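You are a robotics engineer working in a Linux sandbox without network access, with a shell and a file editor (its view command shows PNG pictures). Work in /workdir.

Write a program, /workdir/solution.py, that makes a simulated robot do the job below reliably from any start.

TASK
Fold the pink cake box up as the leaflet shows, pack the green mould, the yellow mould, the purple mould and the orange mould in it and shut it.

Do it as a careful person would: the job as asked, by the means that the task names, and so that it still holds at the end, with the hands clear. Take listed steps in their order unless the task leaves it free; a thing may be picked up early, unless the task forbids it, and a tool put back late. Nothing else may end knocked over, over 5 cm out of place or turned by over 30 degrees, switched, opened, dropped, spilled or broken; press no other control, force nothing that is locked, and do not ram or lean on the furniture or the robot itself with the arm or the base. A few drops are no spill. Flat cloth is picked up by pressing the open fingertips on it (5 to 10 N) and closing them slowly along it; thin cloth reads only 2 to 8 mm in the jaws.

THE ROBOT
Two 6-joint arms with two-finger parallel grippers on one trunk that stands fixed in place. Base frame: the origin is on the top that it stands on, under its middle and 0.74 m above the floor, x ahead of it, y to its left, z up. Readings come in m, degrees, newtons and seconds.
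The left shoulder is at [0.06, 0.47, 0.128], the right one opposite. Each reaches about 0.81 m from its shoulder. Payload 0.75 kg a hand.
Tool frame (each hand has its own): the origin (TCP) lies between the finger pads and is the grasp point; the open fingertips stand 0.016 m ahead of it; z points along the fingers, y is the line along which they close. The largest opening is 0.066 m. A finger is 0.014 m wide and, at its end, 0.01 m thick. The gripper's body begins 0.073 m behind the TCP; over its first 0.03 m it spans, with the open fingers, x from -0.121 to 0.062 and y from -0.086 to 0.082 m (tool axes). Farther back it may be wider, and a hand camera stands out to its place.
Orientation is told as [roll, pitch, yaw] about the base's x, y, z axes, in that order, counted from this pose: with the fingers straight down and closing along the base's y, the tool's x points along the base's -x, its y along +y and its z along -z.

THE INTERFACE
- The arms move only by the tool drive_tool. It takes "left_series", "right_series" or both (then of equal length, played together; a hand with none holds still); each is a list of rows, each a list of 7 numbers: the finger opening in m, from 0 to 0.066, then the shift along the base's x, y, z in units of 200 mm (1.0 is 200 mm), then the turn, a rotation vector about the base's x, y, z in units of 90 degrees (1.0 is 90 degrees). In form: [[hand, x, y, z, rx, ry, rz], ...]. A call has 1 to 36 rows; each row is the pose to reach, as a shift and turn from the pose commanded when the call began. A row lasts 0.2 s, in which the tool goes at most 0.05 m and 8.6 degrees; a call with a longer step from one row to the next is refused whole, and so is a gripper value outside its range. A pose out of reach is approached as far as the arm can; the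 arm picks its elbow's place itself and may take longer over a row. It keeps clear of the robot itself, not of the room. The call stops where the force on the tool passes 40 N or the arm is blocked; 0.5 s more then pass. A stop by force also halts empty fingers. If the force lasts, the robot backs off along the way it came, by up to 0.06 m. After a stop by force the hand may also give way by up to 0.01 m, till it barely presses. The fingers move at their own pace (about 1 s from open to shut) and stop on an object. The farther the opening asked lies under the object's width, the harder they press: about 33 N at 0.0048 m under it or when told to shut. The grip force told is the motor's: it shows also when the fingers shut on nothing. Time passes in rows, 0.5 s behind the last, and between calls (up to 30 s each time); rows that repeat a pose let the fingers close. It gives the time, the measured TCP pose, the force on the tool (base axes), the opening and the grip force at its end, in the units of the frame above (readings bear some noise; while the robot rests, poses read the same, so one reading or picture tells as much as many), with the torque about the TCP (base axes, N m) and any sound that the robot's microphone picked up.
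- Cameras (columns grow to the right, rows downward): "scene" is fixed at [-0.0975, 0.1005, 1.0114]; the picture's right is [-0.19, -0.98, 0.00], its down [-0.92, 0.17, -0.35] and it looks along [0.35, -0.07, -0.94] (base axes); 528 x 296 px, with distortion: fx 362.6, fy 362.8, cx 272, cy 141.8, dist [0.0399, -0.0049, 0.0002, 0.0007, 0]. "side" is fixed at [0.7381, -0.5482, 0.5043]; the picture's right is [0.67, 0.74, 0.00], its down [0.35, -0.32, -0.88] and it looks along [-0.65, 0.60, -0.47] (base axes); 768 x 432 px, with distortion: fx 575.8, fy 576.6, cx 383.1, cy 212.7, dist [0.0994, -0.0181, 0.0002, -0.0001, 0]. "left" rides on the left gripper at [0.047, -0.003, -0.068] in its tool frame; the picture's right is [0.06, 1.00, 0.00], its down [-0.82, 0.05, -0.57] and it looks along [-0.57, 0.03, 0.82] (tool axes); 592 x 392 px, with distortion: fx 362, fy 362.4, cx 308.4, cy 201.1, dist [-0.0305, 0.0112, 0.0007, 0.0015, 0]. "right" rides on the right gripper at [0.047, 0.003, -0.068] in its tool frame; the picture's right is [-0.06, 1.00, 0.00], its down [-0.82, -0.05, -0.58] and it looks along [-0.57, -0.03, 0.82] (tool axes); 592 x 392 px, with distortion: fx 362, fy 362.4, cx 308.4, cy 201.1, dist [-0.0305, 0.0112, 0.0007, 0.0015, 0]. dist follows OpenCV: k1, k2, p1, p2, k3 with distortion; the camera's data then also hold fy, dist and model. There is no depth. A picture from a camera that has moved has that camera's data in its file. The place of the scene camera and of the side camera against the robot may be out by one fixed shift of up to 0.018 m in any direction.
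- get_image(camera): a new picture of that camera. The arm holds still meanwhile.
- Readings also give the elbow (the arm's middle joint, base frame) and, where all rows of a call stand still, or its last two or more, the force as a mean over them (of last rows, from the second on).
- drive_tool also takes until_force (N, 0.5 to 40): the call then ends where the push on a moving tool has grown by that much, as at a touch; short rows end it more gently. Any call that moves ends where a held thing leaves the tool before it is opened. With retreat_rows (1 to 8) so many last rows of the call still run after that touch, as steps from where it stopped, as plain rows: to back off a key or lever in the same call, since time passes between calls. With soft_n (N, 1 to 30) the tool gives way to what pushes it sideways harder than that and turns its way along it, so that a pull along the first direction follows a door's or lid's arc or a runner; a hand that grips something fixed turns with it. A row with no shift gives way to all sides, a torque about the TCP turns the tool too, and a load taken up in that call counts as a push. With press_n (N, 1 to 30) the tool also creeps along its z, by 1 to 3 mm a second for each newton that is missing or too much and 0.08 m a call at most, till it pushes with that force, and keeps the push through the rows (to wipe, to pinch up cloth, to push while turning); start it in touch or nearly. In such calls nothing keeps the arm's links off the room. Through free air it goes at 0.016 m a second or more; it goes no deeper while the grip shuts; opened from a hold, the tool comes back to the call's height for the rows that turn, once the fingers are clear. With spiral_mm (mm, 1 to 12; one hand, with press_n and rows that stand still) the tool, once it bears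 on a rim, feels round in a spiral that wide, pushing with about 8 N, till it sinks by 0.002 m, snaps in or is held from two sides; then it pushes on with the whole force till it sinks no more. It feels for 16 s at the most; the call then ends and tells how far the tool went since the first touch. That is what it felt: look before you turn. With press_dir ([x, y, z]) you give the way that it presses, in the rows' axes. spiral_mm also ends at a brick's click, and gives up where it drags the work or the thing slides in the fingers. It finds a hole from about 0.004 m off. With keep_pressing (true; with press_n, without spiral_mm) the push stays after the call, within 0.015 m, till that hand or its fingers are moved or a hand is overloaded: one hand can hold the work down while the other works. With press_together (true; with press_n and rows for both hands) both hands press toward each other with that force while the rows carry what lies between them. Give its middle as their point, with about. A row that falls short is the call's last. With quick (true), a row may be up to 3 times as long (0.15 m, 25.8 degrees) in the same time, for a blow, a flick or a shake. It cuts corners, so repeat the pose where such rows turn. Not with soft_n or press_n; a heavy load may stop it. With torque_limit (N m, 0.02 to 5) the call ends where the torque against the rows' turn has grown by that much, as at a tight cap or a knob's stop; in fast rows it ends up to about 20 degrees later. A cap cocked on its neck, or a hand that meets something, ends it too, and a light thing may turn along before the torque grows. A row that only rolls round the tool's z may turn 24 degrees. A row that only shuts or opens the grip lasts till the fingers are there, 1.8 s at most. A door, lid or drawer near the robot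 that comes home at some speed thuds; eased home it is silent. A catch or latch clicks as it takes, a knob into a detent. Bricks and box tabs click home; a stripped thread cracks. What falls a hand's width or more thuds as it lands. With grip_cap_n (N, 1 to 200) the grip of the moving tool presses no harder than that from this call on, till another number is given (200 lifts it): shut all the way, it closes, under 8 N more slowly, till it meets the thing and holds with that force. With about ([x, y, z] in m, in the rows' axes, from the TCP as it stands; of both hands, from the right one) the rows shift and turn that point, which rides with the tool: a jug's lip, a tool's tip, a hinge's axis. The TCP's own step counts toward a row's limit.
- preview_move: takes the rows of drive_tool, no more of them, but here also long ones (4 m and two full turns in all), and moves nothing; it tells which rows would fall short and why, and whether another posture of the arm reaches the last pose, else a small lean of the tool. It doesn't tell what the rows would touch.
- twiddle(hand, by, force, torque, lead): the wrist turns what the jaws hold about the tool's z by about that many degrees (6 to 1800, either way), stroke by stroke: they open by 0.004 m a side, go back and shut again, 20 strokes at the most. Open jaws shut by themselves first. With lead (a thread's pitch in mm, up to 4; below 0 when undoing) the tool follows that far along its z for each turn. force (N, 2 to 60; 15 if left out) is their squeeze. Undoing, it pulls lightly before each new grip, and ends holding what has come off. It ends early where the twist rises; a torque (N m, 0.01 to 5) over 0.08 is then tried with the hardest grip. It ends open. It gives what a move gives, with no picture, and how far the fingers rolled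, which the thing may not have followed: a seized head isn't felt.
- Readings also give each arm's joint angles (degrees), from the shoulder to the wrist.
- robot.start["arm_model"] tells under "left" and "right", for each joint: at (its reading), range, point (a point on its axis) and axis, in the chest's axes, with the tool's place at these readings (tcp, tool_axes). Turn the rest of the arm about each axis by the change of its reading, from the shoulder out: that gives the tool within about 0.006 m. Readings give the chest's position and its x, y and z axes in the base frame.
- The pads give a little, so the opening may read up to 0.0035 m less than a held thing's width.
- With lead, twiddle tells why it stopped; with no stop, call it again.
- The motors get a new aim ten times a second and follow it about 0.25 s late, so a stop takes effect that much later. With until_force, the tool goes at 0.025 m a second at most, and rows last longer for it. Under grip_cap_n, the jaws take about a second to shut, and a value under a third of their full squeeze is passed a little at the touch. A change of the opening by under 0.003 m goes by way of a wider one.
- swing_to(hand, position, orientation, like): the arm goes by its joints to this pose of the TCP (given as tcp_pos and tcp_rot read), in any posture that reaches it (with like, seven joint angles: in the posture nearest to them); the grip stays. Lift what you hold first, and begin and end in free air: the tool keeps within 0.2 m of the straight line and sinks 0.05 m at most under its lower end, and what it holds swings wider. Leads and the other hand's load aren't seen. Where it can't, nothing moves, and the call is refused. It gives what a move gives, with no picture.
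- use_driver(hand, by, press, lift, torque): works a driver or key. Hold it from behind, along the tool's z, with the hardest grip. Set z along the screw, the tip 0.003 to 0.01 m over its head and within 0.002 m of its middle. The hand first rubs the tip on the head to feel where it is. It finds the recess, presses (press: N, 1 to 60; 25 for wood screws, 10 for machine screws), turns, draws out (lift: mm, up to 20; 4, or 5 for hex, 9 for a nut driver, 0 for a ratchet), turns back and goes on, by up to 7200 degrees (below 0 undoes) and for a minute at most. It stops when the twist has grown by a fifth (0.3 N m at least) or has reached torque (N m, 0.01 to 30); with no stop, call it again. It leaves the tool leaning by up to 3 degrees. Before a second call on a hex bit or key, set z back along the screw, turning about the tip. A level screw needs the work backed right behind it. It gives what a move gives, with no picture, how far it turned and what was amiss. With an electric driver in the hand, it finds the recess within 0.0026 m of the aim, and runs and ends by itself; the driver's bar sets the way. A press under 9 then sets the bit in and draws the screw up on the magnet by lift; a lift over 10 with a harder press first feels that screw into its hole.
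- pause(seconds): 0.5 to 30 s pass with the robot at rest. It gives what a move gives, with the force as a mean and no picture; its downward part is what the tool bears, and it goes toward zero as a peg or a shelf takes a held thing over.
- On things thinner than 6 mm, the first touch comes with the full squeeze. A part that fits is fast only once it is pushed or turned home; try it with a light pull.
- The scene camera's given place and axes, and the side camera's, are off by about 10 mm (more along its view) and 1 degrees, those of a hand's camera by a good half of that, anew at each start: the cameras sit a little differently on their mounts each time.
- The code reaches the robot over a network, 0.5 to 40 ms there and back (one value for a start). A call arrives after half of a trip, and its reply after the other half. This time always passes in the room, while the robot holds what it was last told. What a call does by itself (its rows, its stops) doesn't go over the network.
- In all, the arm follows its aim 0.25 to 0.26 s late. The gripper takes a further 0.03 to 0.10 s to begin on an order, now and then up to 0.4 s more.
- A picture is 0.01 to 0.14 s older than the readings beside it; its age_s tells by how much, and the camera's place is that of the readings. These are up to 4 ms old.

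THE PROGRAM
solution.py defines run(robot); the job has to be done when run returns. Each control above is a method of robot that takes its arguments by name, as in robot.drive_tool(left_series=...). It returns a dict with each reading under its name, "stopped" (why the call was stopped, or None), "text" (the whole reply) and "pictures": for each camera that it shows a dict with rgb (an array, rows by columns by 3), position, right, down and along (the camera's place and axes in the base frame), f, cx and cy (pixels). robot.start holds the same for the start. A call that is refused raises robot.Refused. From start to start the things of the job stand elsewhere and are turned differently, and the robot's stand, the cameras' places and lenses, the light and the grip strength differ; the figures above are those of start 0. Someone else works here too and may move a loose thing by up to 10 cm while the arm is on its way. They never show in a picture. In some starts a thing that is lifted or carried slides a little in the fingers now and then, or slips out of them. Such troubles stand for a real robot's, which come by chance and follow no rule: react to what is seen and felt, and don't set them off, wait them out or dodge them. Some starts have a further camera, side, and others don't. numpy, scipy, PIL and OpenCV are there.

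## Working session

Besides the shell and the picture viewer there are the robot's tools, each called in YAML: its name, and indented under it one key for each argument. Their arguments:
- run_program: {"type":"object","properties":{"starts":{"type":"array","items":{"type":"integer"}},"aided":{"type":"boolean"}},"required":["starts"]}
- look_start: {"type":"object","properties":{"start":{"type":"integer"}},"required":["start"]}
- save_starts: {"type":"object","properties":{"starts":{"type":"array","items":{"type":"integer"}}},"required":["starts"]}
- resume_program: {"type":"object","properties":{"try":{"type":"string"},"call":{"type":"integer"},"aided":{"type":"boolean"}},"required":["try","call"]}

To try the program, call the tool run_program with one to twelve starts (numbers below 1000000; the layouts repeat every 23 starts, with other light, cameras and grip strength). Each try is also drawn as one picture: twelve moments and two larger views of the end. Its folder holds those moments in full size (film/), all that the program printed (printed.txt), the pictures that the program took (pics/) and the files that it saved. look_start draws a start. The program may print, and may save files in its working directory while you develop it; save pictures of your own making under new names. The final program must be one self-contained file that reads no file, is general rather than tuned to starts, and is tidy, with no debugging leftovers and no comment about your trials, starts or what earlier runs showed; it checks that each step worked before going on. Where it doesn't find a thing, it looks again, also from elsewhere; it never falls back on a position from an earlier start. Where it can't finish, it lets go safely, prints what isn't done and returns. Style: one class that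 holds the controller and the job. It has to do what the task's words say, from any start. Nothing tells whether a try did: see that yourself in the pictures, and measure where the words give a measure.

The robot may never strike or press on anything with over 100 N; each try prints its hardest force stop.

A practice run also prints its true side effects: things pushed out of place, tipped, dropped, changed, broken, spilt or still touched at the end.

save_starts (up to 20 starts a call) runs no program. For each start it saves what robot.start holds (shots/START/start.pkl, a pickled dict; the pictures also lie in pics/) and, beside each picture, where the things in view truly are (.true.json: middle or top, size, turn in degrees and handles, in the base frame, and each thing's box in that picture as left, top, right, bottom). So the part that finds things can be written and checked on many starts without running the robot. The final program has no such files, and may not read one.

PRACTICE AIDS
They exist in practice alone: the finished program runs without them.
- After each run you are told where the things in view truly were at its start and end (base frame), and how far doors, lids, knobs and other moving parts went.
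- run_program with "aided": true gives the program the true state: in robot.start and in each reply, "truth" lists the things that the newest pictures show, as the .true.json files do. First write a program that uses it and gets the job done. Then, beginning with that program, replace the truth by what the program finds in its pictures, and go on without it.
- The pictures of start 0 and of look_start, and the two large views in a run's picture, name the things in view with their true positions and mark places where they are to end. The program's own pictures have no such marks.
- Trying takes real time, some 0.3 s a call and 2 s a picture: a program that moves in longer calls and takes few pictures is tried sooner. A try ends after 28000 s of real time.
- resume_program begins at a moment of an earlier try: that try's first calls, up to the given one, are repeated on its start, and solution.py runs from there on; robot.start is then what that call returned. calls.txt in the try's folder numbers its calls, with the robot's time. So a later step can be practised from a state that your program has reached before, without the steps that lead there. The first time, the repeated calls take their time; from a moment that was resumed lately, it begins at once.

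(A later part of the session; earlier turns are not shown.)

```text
start 9: the program ran to its end; ended at 1213 s after 496 calls; force stops 0; side effects: none; picture: runs/074_start9/film.png
truly, at the start (base frame, m): pink cake box middle [0.29, 0.056, 0.002], turned 105.0 degrees; mould middle [0.124, 0.333, 0.021], turned -166.0 degrees; pink cake box inside top [0.287, 0.055, 0.003], turned 105.0 degrees; mould middle [0.042, 0.313, 0.021], turned -159.0 degrees; mould middle [0.143, 0.251, 0.021], turned -152.0 degrees; mould middle [0.062, 0.231, 0.021], turned -145.0 degrees; pink cake box right inner wall middle [0.239, 0.248, 0.002], turned to 0.0 degrees (shut 90.0, open 0.0); pink cake box right front ear middle [0.335, 0.201, 0.002], turned to -0.0 degrees (shut 90.0, open 0.0); pink cake box right wall top middle [0.247, 0.218, 0.002], turned to -0.0 degrees (shut 90.0, open 0.0); pink cake box left inner wall middle [0.342, -0.136, 0.002], turned to -0.0 degrees (shut 90.0, open 0.0); pink cake box right outer wall middle [0.255, 0.188, 0.002], turned to -0.0 degrees (shut 90.0, open 0.0); pink cake box left wall top middle [0.334, -0.106, 0.002], turned to -0.0 degrees (shut 90.0, open 0.0); small white board middle [0.093, 0.282, 0.005], turned -166.0 degrees; pink cake box left outer wall middle [0.326, -0.076, 0.002], turned to -0.0 degrees (shut 90.0, open 0.0); pink cake box right back ear middle [0.179, 0.159, 0.002], turned to 0.0 degrees (shut 90.0, open 0.0)
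truly, at the end (base frame, m): pink cake box middle [0.234, 0.013, 0.002], turned 91.0 degrees; mould middle [0.217, -0.061, 0.013], turned -111.0 degrees; pink cake box inside top [0.23, 0.013, 0.003], turned 91.0 degrees; mould middle [0.218, -0.006, 0.013], turned -98.0 degrees; mould middle [0.221, 0.044, 0.013], turned -145.0 degrees; mould middle [0.219, 0.089, 0.013], turned -138.0 degrees; small white board middle [0.092, 0.282, 0.005], turned -167.0 degrees; pink cake box right lid wing middle [0.235, 0.11, 0.072], turned to 88.8 degrees (shut 90.0, open 0.0); pink cake box right wall top middle [0.232, 0.118, 0.058], turned to 85.4 degrees (shut 90.0, open 0.0); pink cake box right front ear middle [0.262, 0.119, 0.028], turned to 89.5 degrees (shut 90.0, open 0.0); pink cake box right outer wall middle [0.232, 0.121, 0.03], turned to 89.5 degrees (shut 90.0, open 0.0); pink cake box right inner wall middle [0.232, 0.114, 0.031], turned to 93.8 degrees (shut 90.0, open 0.0); pink cake box left wall top middle [0.236, -0.092, 0.058], turned to 86.2 degrees (shut 90.0, open 0.0); pink cake box left lid wing middle [0.239, -0.084, 0.072], turned to 88.8 degrees (shut 90.0, open 0.0); pink cake box right back ear middle [0.202, 0.117, 0.028], turned to 89.5 degrees (shut 90.0, open 0.0); pink cake box left front ear middle [0.266, -0.092, 0.028], turned to 89.5 degrees (shut 90.0, open 0.0)
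truly, parts that move: pink cake box right inner wall turns from 90 (shut) to 0 (open) degrees: 0 at the start, 0 to 112.1 on the way, 93.8 at the end; pink cake box right front ear turns from 90 (shut) to 0 (open) degrees: -0 at the start, -27.1 to 155.2 on the way, 89.5 at the end; pink cake box right wall top turns from 90 (shut) to 0 (open) degrees: -0 at the start, -0 to 98.9 on the way, 85.4 at the end; pink cake box left inner wall turns from 90 (shut) to 0 (open) degrees: -0 at the start, -0 to 111.3 on the way, 93.1 at the end; pink cake box right outer wall turns from 90 (shut) to 0 (open) degrees: -0 at the start, -0 to 90.5 on the way, 89.5 at the end; pink cake box left wall top turns from 90 (shut) to 0 (open) degrees: -0 at the start, -0 to 98.2 on the way, 86.2 at the end; pink cake box left outer wall turns from 90 (shut) to 0 (open) degrees: -0 at the start, -0 to 90.7 on the way, 89.5 at the end; pink cake box right back ear turns from 90 (shut) to 0 (open) degrees: 0 at the start, -53 to 146.1 on the way, 89.5 at the end
Not done: the lid shut;

start 13: the program ran to its end; ended at 1045 s after 422 calls; force stops 0; side effects: none; picture: runs/074_start13/film.png
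truly, at the start (base frame, m): pink cake box middle [0.189, -0.049, 0.002], turned 67.0 degrees; mould middle [0.214, 0.351, 0.02], turned -142.0 degrees; pink cake box inside top [0.185, -0.047, 0.003], turned 67.0 degrees; mould middle [0.148, 0.299, 0.02], turned -135.0 degrees; mould middle [0.266, 0.285, 0.02], turned -128.0 degrees; mould middle [0.2, 0.233, 0.02], turned -121.0 degrees; pink cake box right front ear middle [0.314, 0.037, 0.002], turned to -0.0 degrees (shut 90.0, open 0.0); pink cake box right outer wall middle [0.243, 0.076, 0.002], turned to -0.0 degrees (shut 90.0, open 0.0); pink cake box front wall middle [0.264, -0.081, 0.002], turned to -0.0 degrees (shut 90.0, open 0.0); pink cake box right wall top middle [0.256, 0.105, 0.002], turned to 0.0 degrees (shut 90.0, open 0.0); pink cake box right inner wall middle [0.268, 0.133, 0.002], turned to 0.0 degrees (shut 90.0, open 0.0); pink cake box right back ear middle [0.166, 0.101, 0.002], turned to 0.0 degrees (shut 90.0, open 0.0); pink cake box back wall middle [0.113, -0.016, 0.002], turned to -0.0 degrees (shut 90.0, open 0.0); small white board middle [0.207, 0.292, 0.005], turned -142.0 degrees; pink cake box left front ear middle [0.212, -0.199, 0.002], turned to -0.0 degrees (shut 90.0, open 0.0); pink cake box left outer wall middle [0.134, -0.174, 0.002], turned to -0.0 degrees (shut 90.0, open 0.0)
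truly, at the end (base frame, m): pink cake box middle [0.27, 0.028, 0.002], turned 90.0 degrees; mould middle [0.248, -0.036, 0.013], turned -149.0 degrees; pink cake box inside top [0.266, 0.028, 0.003], turned 90.0 degrees; mould middle [0.255, 0.007, 0.013], turned -149.0 degrees; mould middle [0.254, 0.051, 0.013], turned -128.0 degrees; mould middle [0.256, 0.096, 0.013], turned -145.0 degrees; small white board middle [0.207, 0.292, 0.005], turned -142.0 degrees; pink cake box right wall top middle [0.271, 0.133, 0.058], turned to 85.6 degrees (shut 90.0, open 0.0); pink cake box right front ear middle [0.302, 0.132, 0.029], turned to 89.5 degrees (shut 90.0, open 0.0); pink cake box right outer wall middle [0.271, 0.136, 0.03], turned to 89.5 degrees (shut 90.0, open 0.0); pink cake box right inner wall middle [0.271, 0.129, 0.031], turned to 94.2 degrees (shut 90.0, open 0.0); pink cake box right lid wing middle [0.27, 0.124, 0.035], turned to 90.8 degrees (shut 90.0, open 0.0); pink cake box right back ear middle [0.241, 0.133, 0.028], turned to 89.5 degrees (shut 90.0, open 0.0); pink cake box left wall top middle [0.269, -0.078, 0.058], turned to 86.1 degrees (shut 90.0, open 0.0); pink cake box left front ear middle [0.3, -0.078, 0.029], turned to 89.5 degrees (shut 90.0, open 0.0); pink cake box left outer wall middle [0.269, -0.081, 0.03], turned to 89.5 degrees (shut 90.0, open 0.0)
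truly, parts that move: pink cake box right front ear turns from 90 (shut) to 0 (open) degrees: -0 at the start, -26.3 to 155.9 on the way, 89.5 at the end; pink cake box right outer wall turns from 90 (shut) to 0 (open) degrees: -0 at the start, -0 to 90.7 on the way, 89.5 at the end; pink cake box front wall turns from 90 (shut) to 0 (open) degrees: -0 at the start, -0 to 147.3 on the way, 88.2 at the end; pink cake box right wall top turns from 90 (shut) to 0 (open) degrees: 0 at the start, 0 to 98.9 on the way, 85.6 at the end; pink cake box right inner wall turns from 90 (shut) to 0 (open) degrees: 0 at the start, 0 to 111.8 on the way, 94.2 at the end; pink cake box right back ear turns from 90 (shut) to 0 (open) degrees: 0 at the start, -58.6 to 144.8 on the way, 89.5 at the end; pink cake box back wall turns from 90 (shut) to 0 (open) degrees: -0 at the start, -0.3 to 156.4 on the way, 91.4 at the end; pink cake box left front ear turns from 90 (shut) to 0 (open) degrees: -0 at the start, -26.3 to 157.7 on the way, 89.5 at the end
The box is packed and shut.;

start 18: the program ran to its end; ended at 1145 s after 442 calls; force stops 0; side effects: none; picture: runs/074_start18/film.png
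truly, at the start (base frame, m): pink cake box middle [0.268, 0.026, 0.002], turned 77.0 degrees; mould middle [0.207, 0.257, 0.02], turned 83.0 degrees; pink cake box inside top [0.264, 0.027, 0.003], turned 77.0 degrees; mould middle [0.218, 0.34, 0.02], turned 90.0 degrees; mould middle [0.124, 0.267, 0.02], turned 97.0 degrees; mould middle [0.134, 0.351, 0.02], turned 104.0 degrees; small white board middle [0.171, 0.304, 0.005], turned 83.0 degrees; pink cake box right inner wall middle [0.314, 0.219, 0.002], turned to 0.0 degrees (shut 90.0, open 0.0); pink cake box right wall top middle [0.307, 0.189, 0.002], turned to 0.0 degrees (shut 90.0, open 0.0); pink cake box right outer wall middle [0.299, 0.159, 0.002], turned to -0.0 degrees (shut 90.0, open 0.0); pink cake box right back ear middle [0.219, 0.169, 0.002], turned to 0.0 degrees (shut 90.0, open 0.0); pink cake box left inner wall middle [0.222, -0.168, 0.002], turned to 0.0 degrees (shut 90.0, open 0.0); pink cake box right front ear middle [0.376, 0.132, 0.002], turned to -0.0 degrees (shut 90.0, open 0.0); pink cake box left front ear middle [0.317, -0.118, 0.002], turned to -0.0 degrees (shut 90.0, open 0.0); pink cake box left wall top middle [0.229, -0.138, 0.002], turned to 0.0 degrees (shut 90.0, open 0.0); pink cake box right lid wing middle [0.136, 0.178, 0.002], turned to 0.0 degrees (shut 90.0, open 0.0)
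truly, at the end (base frame, m): pink cake box middle [0.273, 0.022, 0.002], turned 90.0 degrees; mould middle [0.256, -0.044, 0.013], turned 81.0 degrees; pink cake box inside top [0.269, 0.022, 0.003], turned 90.0 degrees; mould middle [0.262, -0.001, 0.013], turned 90.0 degrees; mould middle [0.256, 0.043, 0.013], turned 98.0 degrees; mould middle [0.26, 0.089, 0.013], turned 135.0 degrees; small white board middle [0.171, 0.304, 0.005], turned 83.0 degrees; pink cake box right wall top middle [0.273, 0.127, 0.058], turned to 85.1 degrees (shut 90.0, open 0.0); pink cake box right front ear middle [0.304, 0.127, 0.029], turned to 89.5 degrees (shut 90.0, open 0.0); pink cake box right outer wall middle [0.273, 0.13, 0.03], turned to 89.5 degrees (shut 90.0, open 0.0); pink cake box right inner wall middle [0.273, 0.123, 0.031], turned to 94.1 degrees (shut 90.0, open 0.0); pink cake box right lid wing middle [0.273, 0.118, 0.035], turned to 91.3 degrees (shut 90.0, open 0.0); pink cake box right back ear middle [0.243, 0.127, 0.028], turned to 89.5 degrees (shut 90.0, open 0.0); pink cake box left wall top middle [0.273, -0.084, 0.058], turned to 85.2 degrees (shut 90.0, open 0.0); pink cake box left front ear middle [0.305, -0.083, 0.029], turned to 89.5 degrees (shut 90.0, open 0.0); pink cake box left outer wall middle [0.273, -0.087, 0.03], turned to 89.5 degrees (shut 90.0, open 0.0)
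truly, parts that move: pink cake box right inner wall turns from 90 (shut) to 0 (open) degrees: 0 at the start, 0 to 111.1 on the way, 94.1 at the end; pink cake box right wall top turns from 90 (shut) to 0 (open) degrees: 0 at the start, 0 to 97.7 on the way, 85.1 at the end; pink cake box right outer wall turns from 90 (shut) to 0 (open) degrees: -0 at the start, -0 to 90.6 on the way, 89.5 at the end; pink cake box right back ear turns from 90 (shut) to 0 (open) degrees: 0 at the start, -52.4 to 145.3 on the way, 89.5 at the end; pink cake box left inner wall turns from 90 (shut) to 0 (open) degrees: 0 at the start, 0 to 111.7 on the way, 94 at the end; pink cake box right front ear turns from 90 (shut) to 0 (open) degrees: -0 at the start, -27.4 to 155.3 on the way, 89.5 at the end; pink cake box left front ear turns from 90 (shut) to 0 (open) degrees: -0 at the start, -27.4 to 171.4 on the way, 89.5 at the end; pink cake box left wall top turns from 90 (shut) to 0 (open) degrees: 0 at the start, 0 to 98.9 on the way, 85.2 at the end
The box is packed and shut.;

start 19: the program ran to its end; ended at 1093 s after 423 calls; force stops 0; side effects: none; picture: runs/074_start19/film.png
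truly, at the start (base frame, m): pink cake box middle [0.249, -0.083, 0.002], turned 126.0 degrees; mould middle [0.016, 0.231, 0.02], turned -73.0 degrees; pink cake box inside top [0.246, -0.085, 0.003], turned 126.0 degrees; mould middle [0.041, 0.15, 0.02], turned -66.0 degrees; mould middle [0.096, 0.256, 0.02], turned -59.0 degrees; mould middle [0.121, 0.176, 0.02], turned -52.0 degrees; pink cake box left inner wall middle [0.365, -0.244, 0.002], turned to 0.0 degrees (shut 90.0, open 0.0); pink cake box left wall top middle [0.347, -0.219, 0.002], turned to 0.0 degrees (shut 90.0, open 0.0); pink cake box left back ear middle [0.258, -0.234, 0.002], turned to 0.0 degrees (shut 90.0, open 0.0); pink cake box left outer wall middle [0.328, -0.194, 0.002], turned to -0.0 degrees (shut 90.0, open 0.0); pink cake box left lid wing middle [0.185, -0.273, 0.002], turned to 0.0 degrees (shut 90.0, open 0.0); pink cake box left front ear middle [0.389, -0.14, 0.002], turned to -0.0 degrees (shut 90.0, open 0.0); pink cake box back wall middle [0.182, -0.131, 0.002], turned to -0.0 degrees (shut 90.0, open 0.0); pink cake box lid middle [0.117, -0.178, 0.002], turned to -0.0 degrees (shut 90.0, open 0.0)
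truly, at the end (base frame, m): pink cake box middle [0.268, 0.024, 0.002], turned 90.0 degrees; mould middle [0.251, -0.04, 0.013], turned -24.0 degrees; pink cake box inside top [0.264, 0.024, 0.003], turned 90.0 degrees; mould middle [0.254, 0.005, 0.013], turned -63.0 degrees; mould middle [0.252, 0.05, 0.013], turned -54.0 degrees; mould middle [0.254, 0.098, 0.013], turned -145.0 degrees; pink cake box right wall top middle [0.268, 0.13, 0.058], turned to 84.8 degrees (shut 90.0, open 0.0); pink cake box right front ear middle [0.299, 0.13, 0.029], turned to 89.5 degrees (shut 90.0, open 0.0); pink cake box right outer wall middle [0.268, 0.133, 0.03], turned to 89.5 degrees (shut 90.0, open 0.0); pink cake box right inner wall middle [0.268, 0.126, 0.031], turned to 94.8 degrees (shut 90.0, open 0.0); pink cake box right lid wing middle [0.267, 0.121, 0.035], turned to 90.3 degrees (shut 90.0, open 0.0); pink cake box right back ear middle [0.238, 0.129, 0.028], turned to 89.5 degrees (shut 90.0, open 0.0); pink cake box left wall top middle [0.269, -0.081, 0.058], turned to 86.0 degrees (shut 90.0, open 0.0); pink cake box left front ear middle [0.3, -0.081, 0.029], turned to 89.5 degrees (shut 90.0, open 0.0); pink cake box left outer wall middle [0.269, -0.084, 0.03], turned to 89.5 degrees (shut 90.0, open 0.0); pink cake box left inner wall middle [0.269, -0.077, 0.031], turned to 93.3 degrees (shut 90.0, open 0.0)
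truly, parts that move: pink cake box left inner wall turns from 90 (shut) to 0 (open) degrees: 0 at the start, 0 to 112 on the way, 93.3 at the end; pink cake box left wall top turns from 90 (shut) to 0 (open) degrees: 0 at the start, 0 to 98.7 on the way, 86 at the end; pink cake box left back ear turns from 90 (shut) to 0 (open) degrees: 0 at the start, -40 to 142.2 on the way, 89.5 at the end; pink cake box left outer wall turns from 90 (shut) to 0 (open) degrees: -0 at the start, -0 to 90.6 on the way, 89.5 at the end; pink cake box left lid wing turns from 90 (shut) to 0 (open) degrees: 0 at the start, 0 to 157.9 on the way, 88.8 at the end; pink cake box left front ear turns from 90 (shut) to 0 (open) degrees: -0 at the start, -26.6 to 160.8 on the way, 89.5 at the end; pink cake box back wall turns from 90 (shut) to 0 (open) degrees: -0 at the start, -0 to 155.9 on the way, 91.4 at the end; pink cake box lid turns from 90 (shut) to 0 (open) degrees: -0 at the start, -8.6 to 91.2 on the way, 91.1 at the end
The box is packed and shut.;

start 20: the program ran to its end; ended at 1132 s after 441 calls; force stops 1, the hardest at 40 N; side effects: none; picture: runs/074_start20/film.png
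truly, at the start (base frame, m): pink cake box middle [0.209, -0.101, 0.002], turned 81.0 degrees; mould middle [0.012, 0.239, 0.02], turned -82.0 degrees; pink cake box inside top [0.205, -0.1, 0.003], turned 81.0 degrees; mould middle [0.024, 0.156, 0.02], turned -75.0 degrees; mould middle [0.095, 0.251, 0.02], turned -68.0 degrees; mould middle [0.107, 0.168, 0.02], turned -61.0 degrees; pink cake box left front ear middle [0.269, -0.24, 0.002], turned to -0.0 degrees (shut 90.0, open 0.0); pink cake box left inner wall middle [0.179, -0.297, 0.002], turned to 0.0 degrees (shut 90.0, open 0.0); pink cake box left wall top middle [0.184, -0.267, 0.002], turned to 0.0 degrees (shut 90.0, open 0.0); pink cake box left outer wall middle [0.188, -0.236, 0.002], turned to -0.0 degrees (shut 90.0, open 0.0); pink cake box front wall middle [0.29, -0.113, 0.002], turned to -0.0 degrees (shut 90.0, open 0.0); pink cake box left back ear middle [0.11, -0.216, 0.002], turned to 0.0 degrees (shut 90.0, open 0.0)
truly, at the end (base frame, m): pink cake box middle [0.269, 0.027, 0.002], turned 92.0 degrees; mould middle [0.255, -0.038, 0.013], turned -41.0 degrees; pink cake box inside top [0.265, 0.026, 0.003], turned 92.0 degrees; mould middle [0.252, 0.006, 0.013], turned -75.0 degrees; mould middle [0.254, 0.05, 0.013], turned -68.0 degrees; mould middle [0.254, 0.094, 0.013], turned -88.0 degrees; pink cake box right wall top middle [0.266, 0.132, 0.058], turned to 83.0 degrees (shut 90.0, open 0.0); pink cake box right front ear middle [0.298, 0.132, 0.029], turned to 89.5 degrees (shut 90.0, open 0.0); pink cake box right outer wall middle [0.266, 0.135, 0.03], turned to 89.5 degrees (shut 90.0, open 0.0); pink cake box right inner wall middle [0.266, 0.128, 0.031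], turned to 96.2 degrees (shut 90.0, open 0.0); pink cake box right lid wing middle [0.266, 0.124, 0.035], turned to 89.4 degrees (shut 90.0, open 0.0); pink cake box right back ear middle [0.237, 0.131, 0.028], turned to 89.5 degrees (shut 90.0, open 0.0); pink cake box left wall top middle [0.272, -0.079, 0.058], turned to 84.8 degrees (shut 90.0, open 0.0); pink cake box left outer wall middle [0.272, -0.082, 0.03], turned to 89.5 degrees (shut 90.0, open 0.0); pink cake box left front ear middle [0.303, -0.078, 0.029], turned to 89.5 degrees (shut 90.0, open 0.0); pink cake box left inner wall middle [0.272, -0.075, 0.031], turned to 94.4 degrees (shut 90.0, open 0.0)
truly, parts that move: pink cake box left front ear turns from 90 (shut) to 0 (open) degrees: -0 at the start, -26.5 to 156.8 on the way, 89.5 at the end; pink cake box left inner wall turns from 90 (shut) to 0 (open) degrees: 0 at the start, 0 to 112 on the way, 94.4 at the end; pink cake box left wall top turns from 90 (shut) to 0 (open) degrees: 0 at the start, 0 to 98.7 on the way, 84.8 at the end; pink cake box left outer wall turns from 90 (shut) to 0 (open) degrees: -0 at the start, -0 to 90.6 on the way, 89.5 at the end; pink cake box front wall turns from 90 (shut) to 0 (open) degrees: -0 at the start, -0 to 147.4 on the way, 88.1 at the end; pink cake box left back ear turns from 90 (shut) to 0 (open) degrees: 0 at the start, -38 to 144.9 on the way, 89.5 at the end; pink cake box left lid wing turns from 90 (shut) to 0 (open) degrees: 0 at the start, 0 to 152.1 on the way, 90 at the end; pink cake box back wall turns from 90 (shut) to 0 (open) degrees: -0 at the start, -0.2 to 155.7 on the way, 91.4 at the end
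Trouble with getting the side flap+ raised: stopped in row 17 (left hand): the force on the tool passed its li; The box is packed and shut.;

start 21: the program ran to its end; ended at 1073 s after 419 calls; force stops 0; side effects: none; picture: runs/074_start21/film.png
truly, at the start (base frame, m): pink cake box middle [0.194, -0.116, 0.002], turned 99.0 degrees; mould middle [0.068, 0.169, 0.02], turned 49.0 degrees; pink cake box inside top [0.19, -0.116, 0.003], turned 99.0 degrees; mould middle [0.122, 0.233, 0.02], turned 56.0 degrees; mould middle [0.004, 0.224, 0.02], turned 63.0 degrees; mould middle [0.059, 0.287, 0.02], turned 70.0 degrees; pink cake box left inner wall middle [0.226, -0.312, 0.002], turned to 0.0 degrees (shut 90.0, open 0.0); pink cake box left wall top middle [0.221, -0.282, 0.002], turned to 0.0 degrees (shut 90.0, open 0.0); pink cake box left front ear middle [0.294, -0.23, 0.002], turned to -0.0 degrees (shut 90.0, open 0.0); pink cake box left outer wall middle [0.216, -0.251, 0.002], turned to -0.0 degrees (shut 90.0, open 0.0); pink cake box left back ear middle [0.135, -0.256, 0.002], turned to 0.0 degrees (shut 90.0, open 0.0); pink cake box front wall middle [0.275, -0.103, 0.002], turned to -0.0 degrees (shut 90.0, open 0.0); small white board middle [0.063, 0.228, 0.005], turned 49.0 degrees
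truly, at the end (base frame, m): pink cake box middle [0.275, 0.027, 0.002], turned 91.0 degrees; mould middle [0.257, -0.036, 0.013], turned -44.0 degrees; pink cake box inside top [0.271, 0.027, 0.003], turned 91.0 degrees; mould middle [0.255, 0.008, 0.013], turned 56.0 degrees; mould middle [0.259, 0.05, 0.013], turned 62.0 degrees; mould middle [0.258, 0.098, 0.013], turned 105.0 degrees; pink cake box right wall top middle [0.273, 0.132, 0.058], turned to 81.5 degrees (shut 90.0, open 0.0); pink cake box right front ear middle [0.305, 0.132, 0.029], turned to 89.5 degrees (shut 90.0, open 0.0); pink cake box right outer wall middle [0.273, 0.135, 0.03], turned to 89.6 degrees (shut 90.0, open 0.0); pink cake box right inner wall middle [0.273, 0.128, 0.031], turned to 97.7 degrees (shut 90.0, open 0.0); pink cake box right lid wing middle [0.273, 0.124, 0.035], turned to 89.4 degrees (shut 90.0, open 0.0); pink cake box right back ear middle [0.244, 0.131, 0.028], turned to 89.5 degrees (shut 90.0, open 0.0); pink cake box left wall top middle [0.276, -0.079, 0.058], turned to 86.0 degrees (shut 90.0, open 0.0); pink cake box left outer wall middle [0.276, -0.082, 0.03], turned to 89.5 degrees (shut 90.0, open 0.0); pink cake box left front ear middle [0.307, -0.078, 0.029], turned to 89.5 degrees (shut 90.0, open 0.0); pink cake box left inner wall middle [0.276, -0.075, 0.031], turned to 93.3 degrees (shut 90.0, open 0.0)
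truly, parts that move: pink cake box left inner wall turns from 90 (shut) to 0 (open) degrees: 0 at the start, 0 to 112.3 on the way, 93.3 at the end; pink cake box left wall top turns from 90 (shut) to 0 (open) degrees: 0 at the start, 0 to 98.6 on the way, 86 at the end; pink cake box left front ear turns from 90 (shut) to 0 (open) degrees: -0 at the start, -27.8 to 156.6 on the way, 89.5 at the end; pink cake box left outer wall turns from 90 (shut) to 0 (open) degrees: -0 at the start, -0 to 90.7 on the way, 89.5 at the end; pink cake box left back ear turns from 90 (shut) to 0 (open) degrees: 0 at the start, -39.3 to 145.9 on the way, 89.5 at the end; pink cake box front wall turns from 90 (shut) to 0 (open) degrees: -0 at the start, -0 to 147.9 on the way, 88.2 at the end; pink cake box left lid wing turns from 90 (shut) to 0 (open) degrees: 0 at the start, 0 to 158.2 on the way, 92.1 at the end; pink cake box back wall turns from 90 (shut) to 0 (open) degrees: -0 at the start, -0.1 to 155.9 on the way, 91.4 at the end
The box is packed and shut.;

start 22: the program ran to its end; ended at 1043 s after 425 calls; force stops 0; side effects: none; picture: runs/074_start22/film.png
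truly, at the start (base frame, m): pink cake box middle [0.195, -0.073, 0.002], turned 118.0 degrees; mould middle [0.166, 0.288, 0.02], turned -58.0 degrees; pink cake box inside top [0.192, -0.075, 0.003], turned 118.0 degrees; mould middle [0.211, 0.218, 0.02], turned -51.0 degrees; mould middle [0.236, 0.333, 0.02], turned -44.0 degrees; mould middle [0.281, 0.263, 0.02], turned -37.0 degrees; pink cake box left inner wall middle [0.289, -0.248, 0.002], turned to 0.0 degrees (shut 90.0, open 0.0); small white board middle [0.224, 0.276, 0.005], turned -58.0 degrees; pink cake box left wall top middle [0.275, -0.221, 0.002], turned to 0.0 degrees (shut 90.0, open 0.0); pink cake box left outer wall middle [0.26, -0.194, 0.002], turned to -0.0 degrees (shut 90.0, open 0.0); pink cake box left back ear middle [0.185, -0.225, 0.002], turned to 0.0 degrees (shut 90.0, open 0.0); pink cake box left front ear middle [0.327, -0.149, 0.002], turned to -0.0 degrees (shut 90.0, open 0.0); pink cake box left lid wing middle [0.107, -0.254, 0.002], turned to 0.0 degrees (shut 90.0, open 0.0); pink cake box right front ear middle [0.206, 0.078, 0.002], turned to -0.0 degrees (shut 90.0, open 0.0); pink cake box right inner wall middle [0.101, 0.102, 0.002], turned to 0.0 degrees (shut 90.0, open 0.0)
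truly, at the end (base frame, m): pink cake box middle [0.267, 0.019, 0.002], turned 91.0 degrees; mould middle [0.251, -0.046, 0.013], turned -26.0 degrees; pink cake box inside top [0.263, 0.019, 0.003], turned 91.0 degrees; mould middle [0.251, -0.001, 0.013], turned -79.0 degrees; mould middle [0.25, 0.043, 0.013], turned -44.0 degrees; mould middle [0.251, 0.091, 0.013], turned -35.0 degrees; small white board middle [0.223, 0.275, 0.005], turned -58.0 degrees; pink cake box right wall top middle [0.264, 0.124, 0.058], turned to 86.1 degrees (shut 90.0, open 0.0); pink cake box right front ear middle [0.295, 0.125, 0.029], turned to 89.5 degrees (shut 90.0, open 0.0); pink cake box right outer wall middle [0.264, 0.128, 0.03], turned to 89.5 degrees (shut 90.0, open 0.0); pink cake box right inner wall middle [0.264, 0.121, 0.031], turned to 93.8 degrees (shut 90.0, open 0.0); pink cake box right lid wing middle [0.264, 0.116, 0.035], turned to 90.7 degrees (shut 90.0, open 0.0); pink cake box right back ear middle [0.234, 0.124, 0.028], turned to 89.5 degrees (shut 90.0, open 0.0); pink cake box left wall top middle [0.269, -0.086, 0.058], turned to 85.7 degrees (shut 90.0, open 0.0); pink cake box left outer wall middle [0.269, -0.089, 0.03], turned to 89.5 degrees (shut 90.0, open 0.0); pink cake box left front ear middle [0.3, -0.085, 0.029], turned to 89.5 degrees (shut 90.0, open 0.0)
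truly, parts that move: pink cake box left inner wall turns from 90 (shut) to 0 (open) degrees: 0 at the start, 0 to 111.6 on the way, 93.6 at the end; pink cake box left wall top turns from 90 (shut) to 0 (open) degrees: 0 at the start, 0 to 98.9 on the way, 85.7 at the end; pink cake box left outer wall turns from 90 (shut) to 0 (open) degrees: -0 at the start, -0.1 to 90.6 on the way, 89.5 at the end; pink cake box left back ear turns from 90 (shut) to 0 (open) degrees: 0 at the start, -40.7 to 145.3 on the way, 89.5 at the end; pink cake box left front ear turns from 90 (shut) to 0 (open) degrees: -0 at the start, -26.5 to 159.6 on the way, 89.5 at the end; pink cake box left lid wing turns from 90 (shut) to 0 (open) degrees: 0 at the start, 0 to 157.6 on the way, 88.8 at the end; pink cake box right front ear turns from 90 (shut) to 0 (open) degrees: -0 at the start, -26.5 to 160.9 on the way, 89.5 at the end; pink cake box right inner wall turns from 90 (shut) to 0 (open) degrees: 0 at the start, 0 to 111.8 on the way, 93.8 at the end
The box is packed and shut.;

start 11: the program ran to its end; ended at 1065 s after 414 calls; force stops 0; side effects: none; picture: runs/074_start11/film.png
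truly, at the start (base frame, m): pink cake box middle [0.222, -0.118, 0.002], turned 89.0 degrees; mould middle [0.07, 0.339, 0.02], turned -129.0 degrees; pink cake box inside top [0.218, -0.118, 0.003], turned 89.0 degrees; mould middle [0.017, 0.274, 0.02], turned -122.0 degrees; mould middle [0.135, 0.286, 0.02], turned -115.0 degrees; mould middle [0.083, 0.221, 0.02], turned -108.0 degrees; pink cake box left inner wall middle [0.218, -0.317, 0.002], turned to 0.0 degrees (shut 90.0, open 0.0); pink cake box left front ear middle [0.3, -0.248, 0.002], turned to -0.0 degrees (shut 90.0, open 0.0); pink cake box left wall top middle [0.218, -0.286, 0.002], turned to 0.0 degrees (shut 90.0, open 0.0); pink cake box left outer wall middle [0.219, -0.255, 0.002], turned to -0.0 degrees (shut 90.0, open 0.0); small white board middle [0.076, 0.28, 0.005], turned -129.0 degrees; pink cake box right inner wall middle [0.226, 0.08, 0.002], turned to 0.0 degrees (shut 90.0, open 0.0); pink cake box left back ear middle [0.139, -0.245, 0.002], turned to 0.0 degrees (shut 90.0, open 0.0); pink cake box right wall top middle [0.225, 0.05, 0.002], turned to 0.0 degrees (shut 90.0, open 0.0); pink cake box front wall middle [0.304, -0.12, 0.002], turned to -0.0 degrees (shut 90.0, open 0.0); pink cake box right front ear middle [0.305, 0.009, 0.002], turned to -0.0 degrees (shut 90.0, open 0.0)
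truly, at the end (base frame, m): pink cake box middle [0.256, 0.025, 0.002], turned 89.0 degrees; mould middle [0.238, -0.038, 0.013], turned -53.0 degrees; mould middle [0.245, 0.006, 0.013], turned -97.0 degrees; mould middle [0.243, 0.049, 0.013], turned -114.0 degrees; mould middle [0.242, 0.094, 0.013], turned -106.0 degrees; pink cake box right wall top middle [0.257, 0.131, 0.058], turned to 86.2 degrees (shut 90.0, open 0.0); pink cake box right front ear middle [0.289, 0.13, 0.029], turned to 89.5 degrees (shut 90.0, open 0.0); pink cake box right outer wall middle [0.258, 0.134, 0.03], turned to 89.5 degrees (shut 90.0, open 0.0); pink cake box right inner wall middle [0.257, 0.127, 0.03], turned to 93.0 degrees (shut 90.0, open 0.0); pink cake box right lid wing middle [0.257, 0.122, 0.035], turned to 91.6 degrees (shut 90.0, open 0.0); pink cake box right back ear middle [0.228, 0.131, 0.028], turned to 89.5 degrees (shut 90.0, open 0.0); small white board middle [0.076, 0.28, 0.005], turned -129.0 degrees; pink cake box left wall top middle [0.254, -0.08, 0.058], turned to 85.9 degrees (shut 90.0, open 0.0); pink cake box left front ear middle [0.285, -0.08, 0.029], turned to 89.5 degrees (shut 90.0, open 0.0); pink cake box left outer wall middle [0.254, -0.083, 0.03], turned to 89.5 degrees (shut 90.0, open 0.0); pink cake box left inner wall middle [0.254, -0.076, 0.031], turned to 93.3 degrees (shut 90.0, open 0.0)
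truly, parts that move: pink cake box left inner wall turns from 90 (shut) to 0 (open) degrees: 0 at the start, 0 to 111.2 on the way, 93.3 at the end; pink cake box left front ear turns from 90 (shut) to 0 (open) degrees: -0 at the start, -27.5 to 157.1 on the way, 89.5 at the end; pink cake box left wall top turns from 90 (shut) to 0 (open) degrees: 0 at the start, 0 to 98.5 on the way, 85.9 at the end; pink cake box left outer wall turns from 90 (shut) to 0 (open) degrees: -0 at the start, -0 to 90.6 on the way, 89.5 at the end; pink cake box right inner wall turns from 90 (shut) to 0 (open) degrees: 0 at the start, 0 to 111.5 on the way, 93 at the end; pink cake box left back ear turns from 90 (shut) to 0 (open) degrees: 0 at the start, -35.9 to 144.8 on the way, 89.5 at the end; pink cake box right wall top turns from 90 (shut) to 0 (open) degrees: 0 at the start, 0 to 98.9 on the way, 86.2 at the end; pink cake box front wall turns from 90 (shut) to 0 (open) degrees: -0 at the start, -0 to 147.7 on the way, 88.6 at the end
The box is packed and shut.;

start 7: the program ran to its end; ended at 1045 s after 419 calls; force stops 0; side effects: none; picture: runs/074_start7/film.png
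truly, at the start (base frame, m): pink cake box middle [0.22, -0.085, 0.002], turned 117.0 degrees; mould middle [0.264, 0.313, 0.02], turned 45.0 degrees; pink cake box inside top [0.216, -0.087, 0.003], turned 117.0 degrees; mould middle [0.323, 0.372, 0.02], turned 52.0 degrees; mould middle [0.205, 0.373, 0.02], turned 59.0 degrees; mould middle [0.264, 0.432, 0.02], turned 66.0 degrees; pink cake box left inner wall middle [0.309, -0.263, 0.002], turned to 0.0 degrees (shut 90.0, open 0.0); small white board middle [0.264, 0.373, 0.005], turned 45.0 degrees; pink cake box left wall top middle [0.295, -0.235, 0.002], turned to 0.0 degrees (shut 90.0, open 0.0); pink cake box left outer wall middle [0.281, -0.207, 0.002], turned to -0.0 degrees (shut 90.0, open 0.0); pink cake box left back ear middle [0.205, -0.236, 0.002], turned to 0.0 degrees (shut 90.0, open 0.0); pink cake box left front ear middle [0.349, -0.164, 0.002], turned to -0.0 degrees (shut 90.0, open 0.0); pink cake box left lid wing middle [0.127, -0.264, 0.002], turned to 0.0 degrees (shut 90.0, open 0.0); pink cake box right front ear middle [0.234, 0.066, 0.002], turned to -0.0 degrees (shut 90.0, open 0.0); pink cake box right inner wall middle [0.13, 0.092, 0.002], turned to 0.0 degrees (shut 90.0, open 0.0); pink cake box right wall top middle [0.144, 0.065, 0.002], turned to 0.0 degrees (shut 90.0, open 0.0)
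truly, at the end (base frame, m): pink cake box middle [0.267, 0.026, 0.002], turned 90.0 degrees; mould middle [0.247, -0.037, 0.013], turned 66.0 degrees; pink cake box inside top [0.263, 0.026, 0.003], turned 90.0 degrees; mould middle [0.249, 0.008, 0.013], turned 49.0 degrees; mould middle [0.252, 0.052, 0.013], turned 90.0 degrees; mould middle [0.253, 0.095, 0.013], turned 67.0 degrees; small white board middle [0.264, 0.373, 0.005], turned 45.0 degrees; pink cake box right wall top middle [0.268, 0.131, 0.058], turned to 84.7 degrees (shut 90.0, open 0.0); pink cake box right front ear middle [0.299, 0.131, 0.029], turned to 89.5 degrees (shut 90.0, open 0.0); pink cake box right outer wall middle [0.268, 0.135, 0.03], turned to 89.5 degrees (shut 90.0, open 0.0); pink cake box right inner wall middle [0.268, 0.127, 0.031], turned to 94.6 degrees (shut 90.0, open 0.0); pink cake box right lid wing middle [0.267, 0.122, 0.035], turned to 91.6 degrees (shut 90.0, open 0.0); pink cake box right back ear middle [0.238, 0.131, 0.028], turned to 89.5 degrees (shut 90.0, open 0.0); pink cake box left wall top middle [0.267, -0.079, 0.058], turned to 87.0 degrees (shut 90.0, open 0.0); pink cake box left front ear middle [0.298, -0.079, 0.029], turned to 89.5 degrees (shut 90.0, open 0.0); pink cake box left outer wall middle [0.267, -0.082, 0.03], turned to 89.5 degrees (shut 90.0, open 0.0)
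truly, parts that move: pink cake box left inner wall turns from 90 (shut) to 0 (open) degrees: 0 at the start, 0 to 110.6 on the way, 92.3 at the end; pink cake box left wall top turns from 90 (shut) to 0 (open) degrees: 0 at the start, 0 to 98.7 on the way, 87 at the end; pink cake box left outer wall turns from 90 (shut) to 0 (open) degrees: -0 at the start, -0 to 90.6 on the way, 89.5 at the end; pink cake box left back ear turns from 90 (shut) to 0 (open) degrees: 0 at the start, -37.6 to 144.3 on the way, 89.5 at the end; pink cake box left front ear turns from 90 (shut) to 0 (open) degrees: -0 at the start, -26.6 to 156.6 on the way, 89.5 at the end; pink cake box left lid wing turns from 90 (shut) to 0 (open) degrees: 0 at the start, 0 to 157.1 on the way, 93 at the end; pink cake box right front ear turns from 90 (shut) to 0 (open) degrees: -0 at the start, -26.6 to 154.9 on the way, 89.5 at the end; pink cake box right inner wall turns from 90 (shut) to 0 (open) degrees: 0 at the start, 0 to 110.5 on the way, 94.6 at the end
The box is packed and shut.;
```

```bash
cd /workdir/runs; for s in 10 15 9 13 18 19 20 21 22 11 7; do grep -H SHUT 074_start$s/log.txt | sed 's/074_start//; s/.log.txt:  SHUT//; s/t0 e/ e/g' | cut -c1-270; done; echo; sed -n '/lid_shut/,$p' 074_start9/log.txt | grep -v SHUT | cut -c1-150;  sed -n '/tuck_flap_folded/,$p' 074_start12/log.txt | head -8| cut -c1-150; sed -n '/side_flap+/,/side_wall-/p' 074_start20/log.txt | cut -c1-190
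```

```text
10 -1/70 x271 e-2,-1 | -1/80 x271 e-2,-1 | 13/95 x271 e-2,-2 | 21/101 x271 e-5,-1 | 32/101 x272 e-5,-2 | 42/120 x276 e3,2 | 56/112 x272 e2,2 | 68/104 x266 e2,1 | 73/101 x267 e2,2 | 78/99 x267 e2,2 | 85/94 x266 e-3,-2 | 91/88 x267 e-2,-3
15 -1/68 x274 e-2,0 | 0/74 x274 e-1,-1 | 13/92 x274 e-2,-1 | 22/99 x274 e-4,-0 | 31/101 x278 e-3,-0 | 41/117 x280 e3,1 | 55/114 x278 e2,2 | 63/116 x279 e1,1 | 72/101 x275 e2,1 | 78/99 x275 e2,0 | 84/95 x275 e-3,-3 | 91/88 x275 e-3,-3
9 -1/69 x266 e-1,-1 | -0/79 x266 e-1,-2 | 13/95 x266 e-1,-2 | 22/100 x266 e-4,-1 | 33/102 x268 e-4,-1 | 42/116 x270 e2,1 | 61/104 x263 e3,1 | 62/96 x262 e2,8 | 75/73 x258 e3,1 | 80/70 x258 e2,-0 | 83/60 x257 e-4,-0 | 85/46 x257 e-4,4
9 54/60 x265 e-1,-1 | 63/68 x246 e3,2 | 68/69 x243 e3,-2 | 73/69 x243 e0,-2 | 78/69 x245 e1,-2 | 82/69 x245 e0,-1 | 84/59 x246 e-5,-1 | 86/44 x246 e-5,4
9 54/60 x254 e-1,-0 | 63/69 x235 e4,2 | 68/69 x232 e2,-2 | 73/69 x233 e0,-2 | 78/69 x235 e0,-2 | 82/69 x235 e-0,-2 | 85/64 x235 e-4,-2 | 86/50 x235 e-5,3
9 54/60 x245 e-1,-0 | 64/68 x226 e4,2 | 68/69 x223 e3,-2 | 72/69 x224 e0,-2 | 78/69 x226 e1,-2 | 82/69 x226 e0,-2 | 85/63 x227 e-4,-2 | 86/52 x227 e-4,3
13 0/70 x264 e-2,-0 | 1/80 x264 e-2,-0 | 11/97 x264 e-2,-1 | 22/104 x266 e-3,-1 | 31/105 x268 e-3,-0 | 40/123 x271 e2,1 | 53/121 x271 e3,4 | 62/122 x272 e3,3 | 68/117 x272 e3,5 | 73/112 x272 e4,6 | 84/95 x270 e-3,-1 | 91/88 x270 e-3,-1
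18 -1/69 x272 e1,-1 | -1/79 x272 e0,-1 | 13/94 x272 e-1,-1 | 22/104 x272 e-3,-2 | 31/104 x276 e-3,-1 | 40/116 x277 e4,2 | 55/119 x278 e4,2 | 63/117 x278 e4,2 | 68/112 x277 e3,4 | 74/104 x278 e4,5 | 84/94 x273 e-3,-2 | 91/88 x273 e-3,-3
19 -1/70 x264 e-1,-0 | -0/82 x264 e-2,-1 | 11/100 x265 e-4,-2 | 17/104 x266 e-5,-0 | 26/108 x270 e-4,1 | 35/125 x274 e2,3 | 49/125 x274 e2,4 | 60/123 x272 e3,3 | 68/118 x271 e2,3 | 72/113 x272 e3,6 | 84/95 x268 e-3,-2 | 91/88 x268 e-3,-3
20 0/70 x266 e-2,0 | 1/81 x266 e-2,-1 | 11/103 x266 e-2,-2 | 21/102 x267 e-5,-0 | 30/105 x269 e-4,1 | 39/125 x274 e2,2 | 54/121 x272 e1,2 | 62/122 x272 e1,3 | 69/117 x273 e3,4 | 73/112 x273 e3,7 | 84/95 x269 e-5,-1 | 91/88 x269 e-4,-2
21 -1/70 x263 e-2,-1 | -1/79 x263 e-2,-1 | 12/96 x263 e-2,-2 | 19/102 x264 e-5,-1 | 25/116 x275 e-5,1 | 32/129 x278 e1,3 | 42/129 x278 e-1,7 | 55/130 x279 e2,5 | 61/127 x279 e3,7 | 65/123 x279 e4,11 | 80/97 x275 e-3,-0 | 91/88 x275 e-2,-2
22 0/69 x269 e0,1 | 1/79 x268 e-0,-0 | 11/99 x268 e-2,-1 | 20/110 x272 e-4,-2 | 28/107 x275 e-3,1 | 37/126 x279 e3,3 | 55/126 x276 e2,1 | 67/111 x269 e3,1 | 72/101 x267 e1,2 | 78/99 x267 e1,3 | 85/94 x266 e-4,-2 | 91/88 x266 e-4,-2
11 1/70 x260 e-2,-1 | 1/79 x260 e-2,-1 | 13/96 x260 e-3,-2 | 22/101 x260 e-4,-1 | 33/99 x260 e-4,-1 | 44/116 x261 e2,0 | 58/113 x259 e2,-0 | 66/103 x254 e0,1 | 73/101 x254 e1,1 | 78/99 x254 e0,1 | 84/95 x255 e-4,-2 | 91/88 x256 e-4,-3
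7 0/69 x267 e-0,-0 | 0/79 x267 e-0,-1 | 11/97 x267 e-1,-1 | 21/102 x267 e-4,-0 | 33/100 x268 e-3,-1 | 40/119 x271 e1,2 | 56/117 x269 e2,1 | 64/119 x269 e1,1 | 70/107 x269 e2,3 | 76/100 x269 e2,4 | 83/95 x267 e-4,-1 | 91/88 x267 e-4,-2

lid_shut #377
  look34 0.92 t1018 (270 20 0) err[ 3.8 -0.7 -0.6] be+=79[90] i+=104[94] top-=81[86] i-=100[93]
    STOP #399 stopped in row 3 (left hand): the held thing left the tool; the commanded pose is now the  [array([ 4., -4.,  2.]), array([ 1.,  1., -0.
  look35 0.91 t1064 (268 22 -0) err[ 2.7  0.7 -0.1] back=93 lid=51 tuck=55 i+=104[94] top-=81[86] i-=100[93]
lid_shut #419
  look36 0.90 t1112 (256 19 1) err[ 2.2  0.7 -0.4] top-=81[86] i-=100[93]
lid_shut #444
  look37 0.91 t1159 (247 16 1) err[ 2.4  0.5 -0.5] top-=81[86] i-=100[93]
lid_shut #469
  look38 0.90 t1205 (237 14 1) err[ 2.7  0.7 -0.1] top-=80[86] i-=100[93]
Not done: the lid shut
tuck_flap_folded #325
    tight grab_side right (1, 25, 12) margin 38@0 room 12@1
  look27 0.85 t871 (200 -57 -0) err[ 2.6 -1.5 -0.3] fe-=95[90] be-=83[89] i-=101[95]
    tight fold_tuck left (10, -1) margin 6@1 room 14@12
  look28 0.78 t910 (199 -58 -0) err[ 3.2 -2.7 -0. ] tuck=66[70] top+=81[87] fe-=95[90] be-=83[89] i-=101[95]
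  trace 70[70]
wing+_folded #342
Trouble with getting the wing+ folded: the left arm has no room
side_flap+_raised #150
    STOP #155 stopped in row 17 (left hand): the force on the tool passed its limit at 40 N (the reading [array([ 5., -6.,  6.]), array([-1., -4.,  3.])]
Trouble with getting the side flap+ raised: stopped in row 17 (left hand): the force on the tool passed its limit at 40 N (the readings are from after the stop); the commanded pose is now th
  look12 0.78 t488 (268 -82 1) err[ 2.5  0.2 -0.2] o+=6[4]
side_flap+_raised #172
    tight grab_front right (1, 0) margin 40@1 room 6@1
  look13 0.84 t499 (266 -83 1) err[ 2.6 -0.8 -0.2]
    tight raise_side left (8, 12) margin 35@9 room 8@9
  look14 0.77 t522 (265 -83 1) err[ 2.4 -1.2 -0.1] o+=42 top+=26[24]
side_flap-_raised #189
  look15 0.92 t548 (266 5 -0) err[ 2.6 -0.1 -0.1] back=77
  look16 0.91 t568 (270 5 0) err[2.6 0.7 0.2] o-=45 top-=29[31] i-=6[3]
side_wall-_locked #211
```

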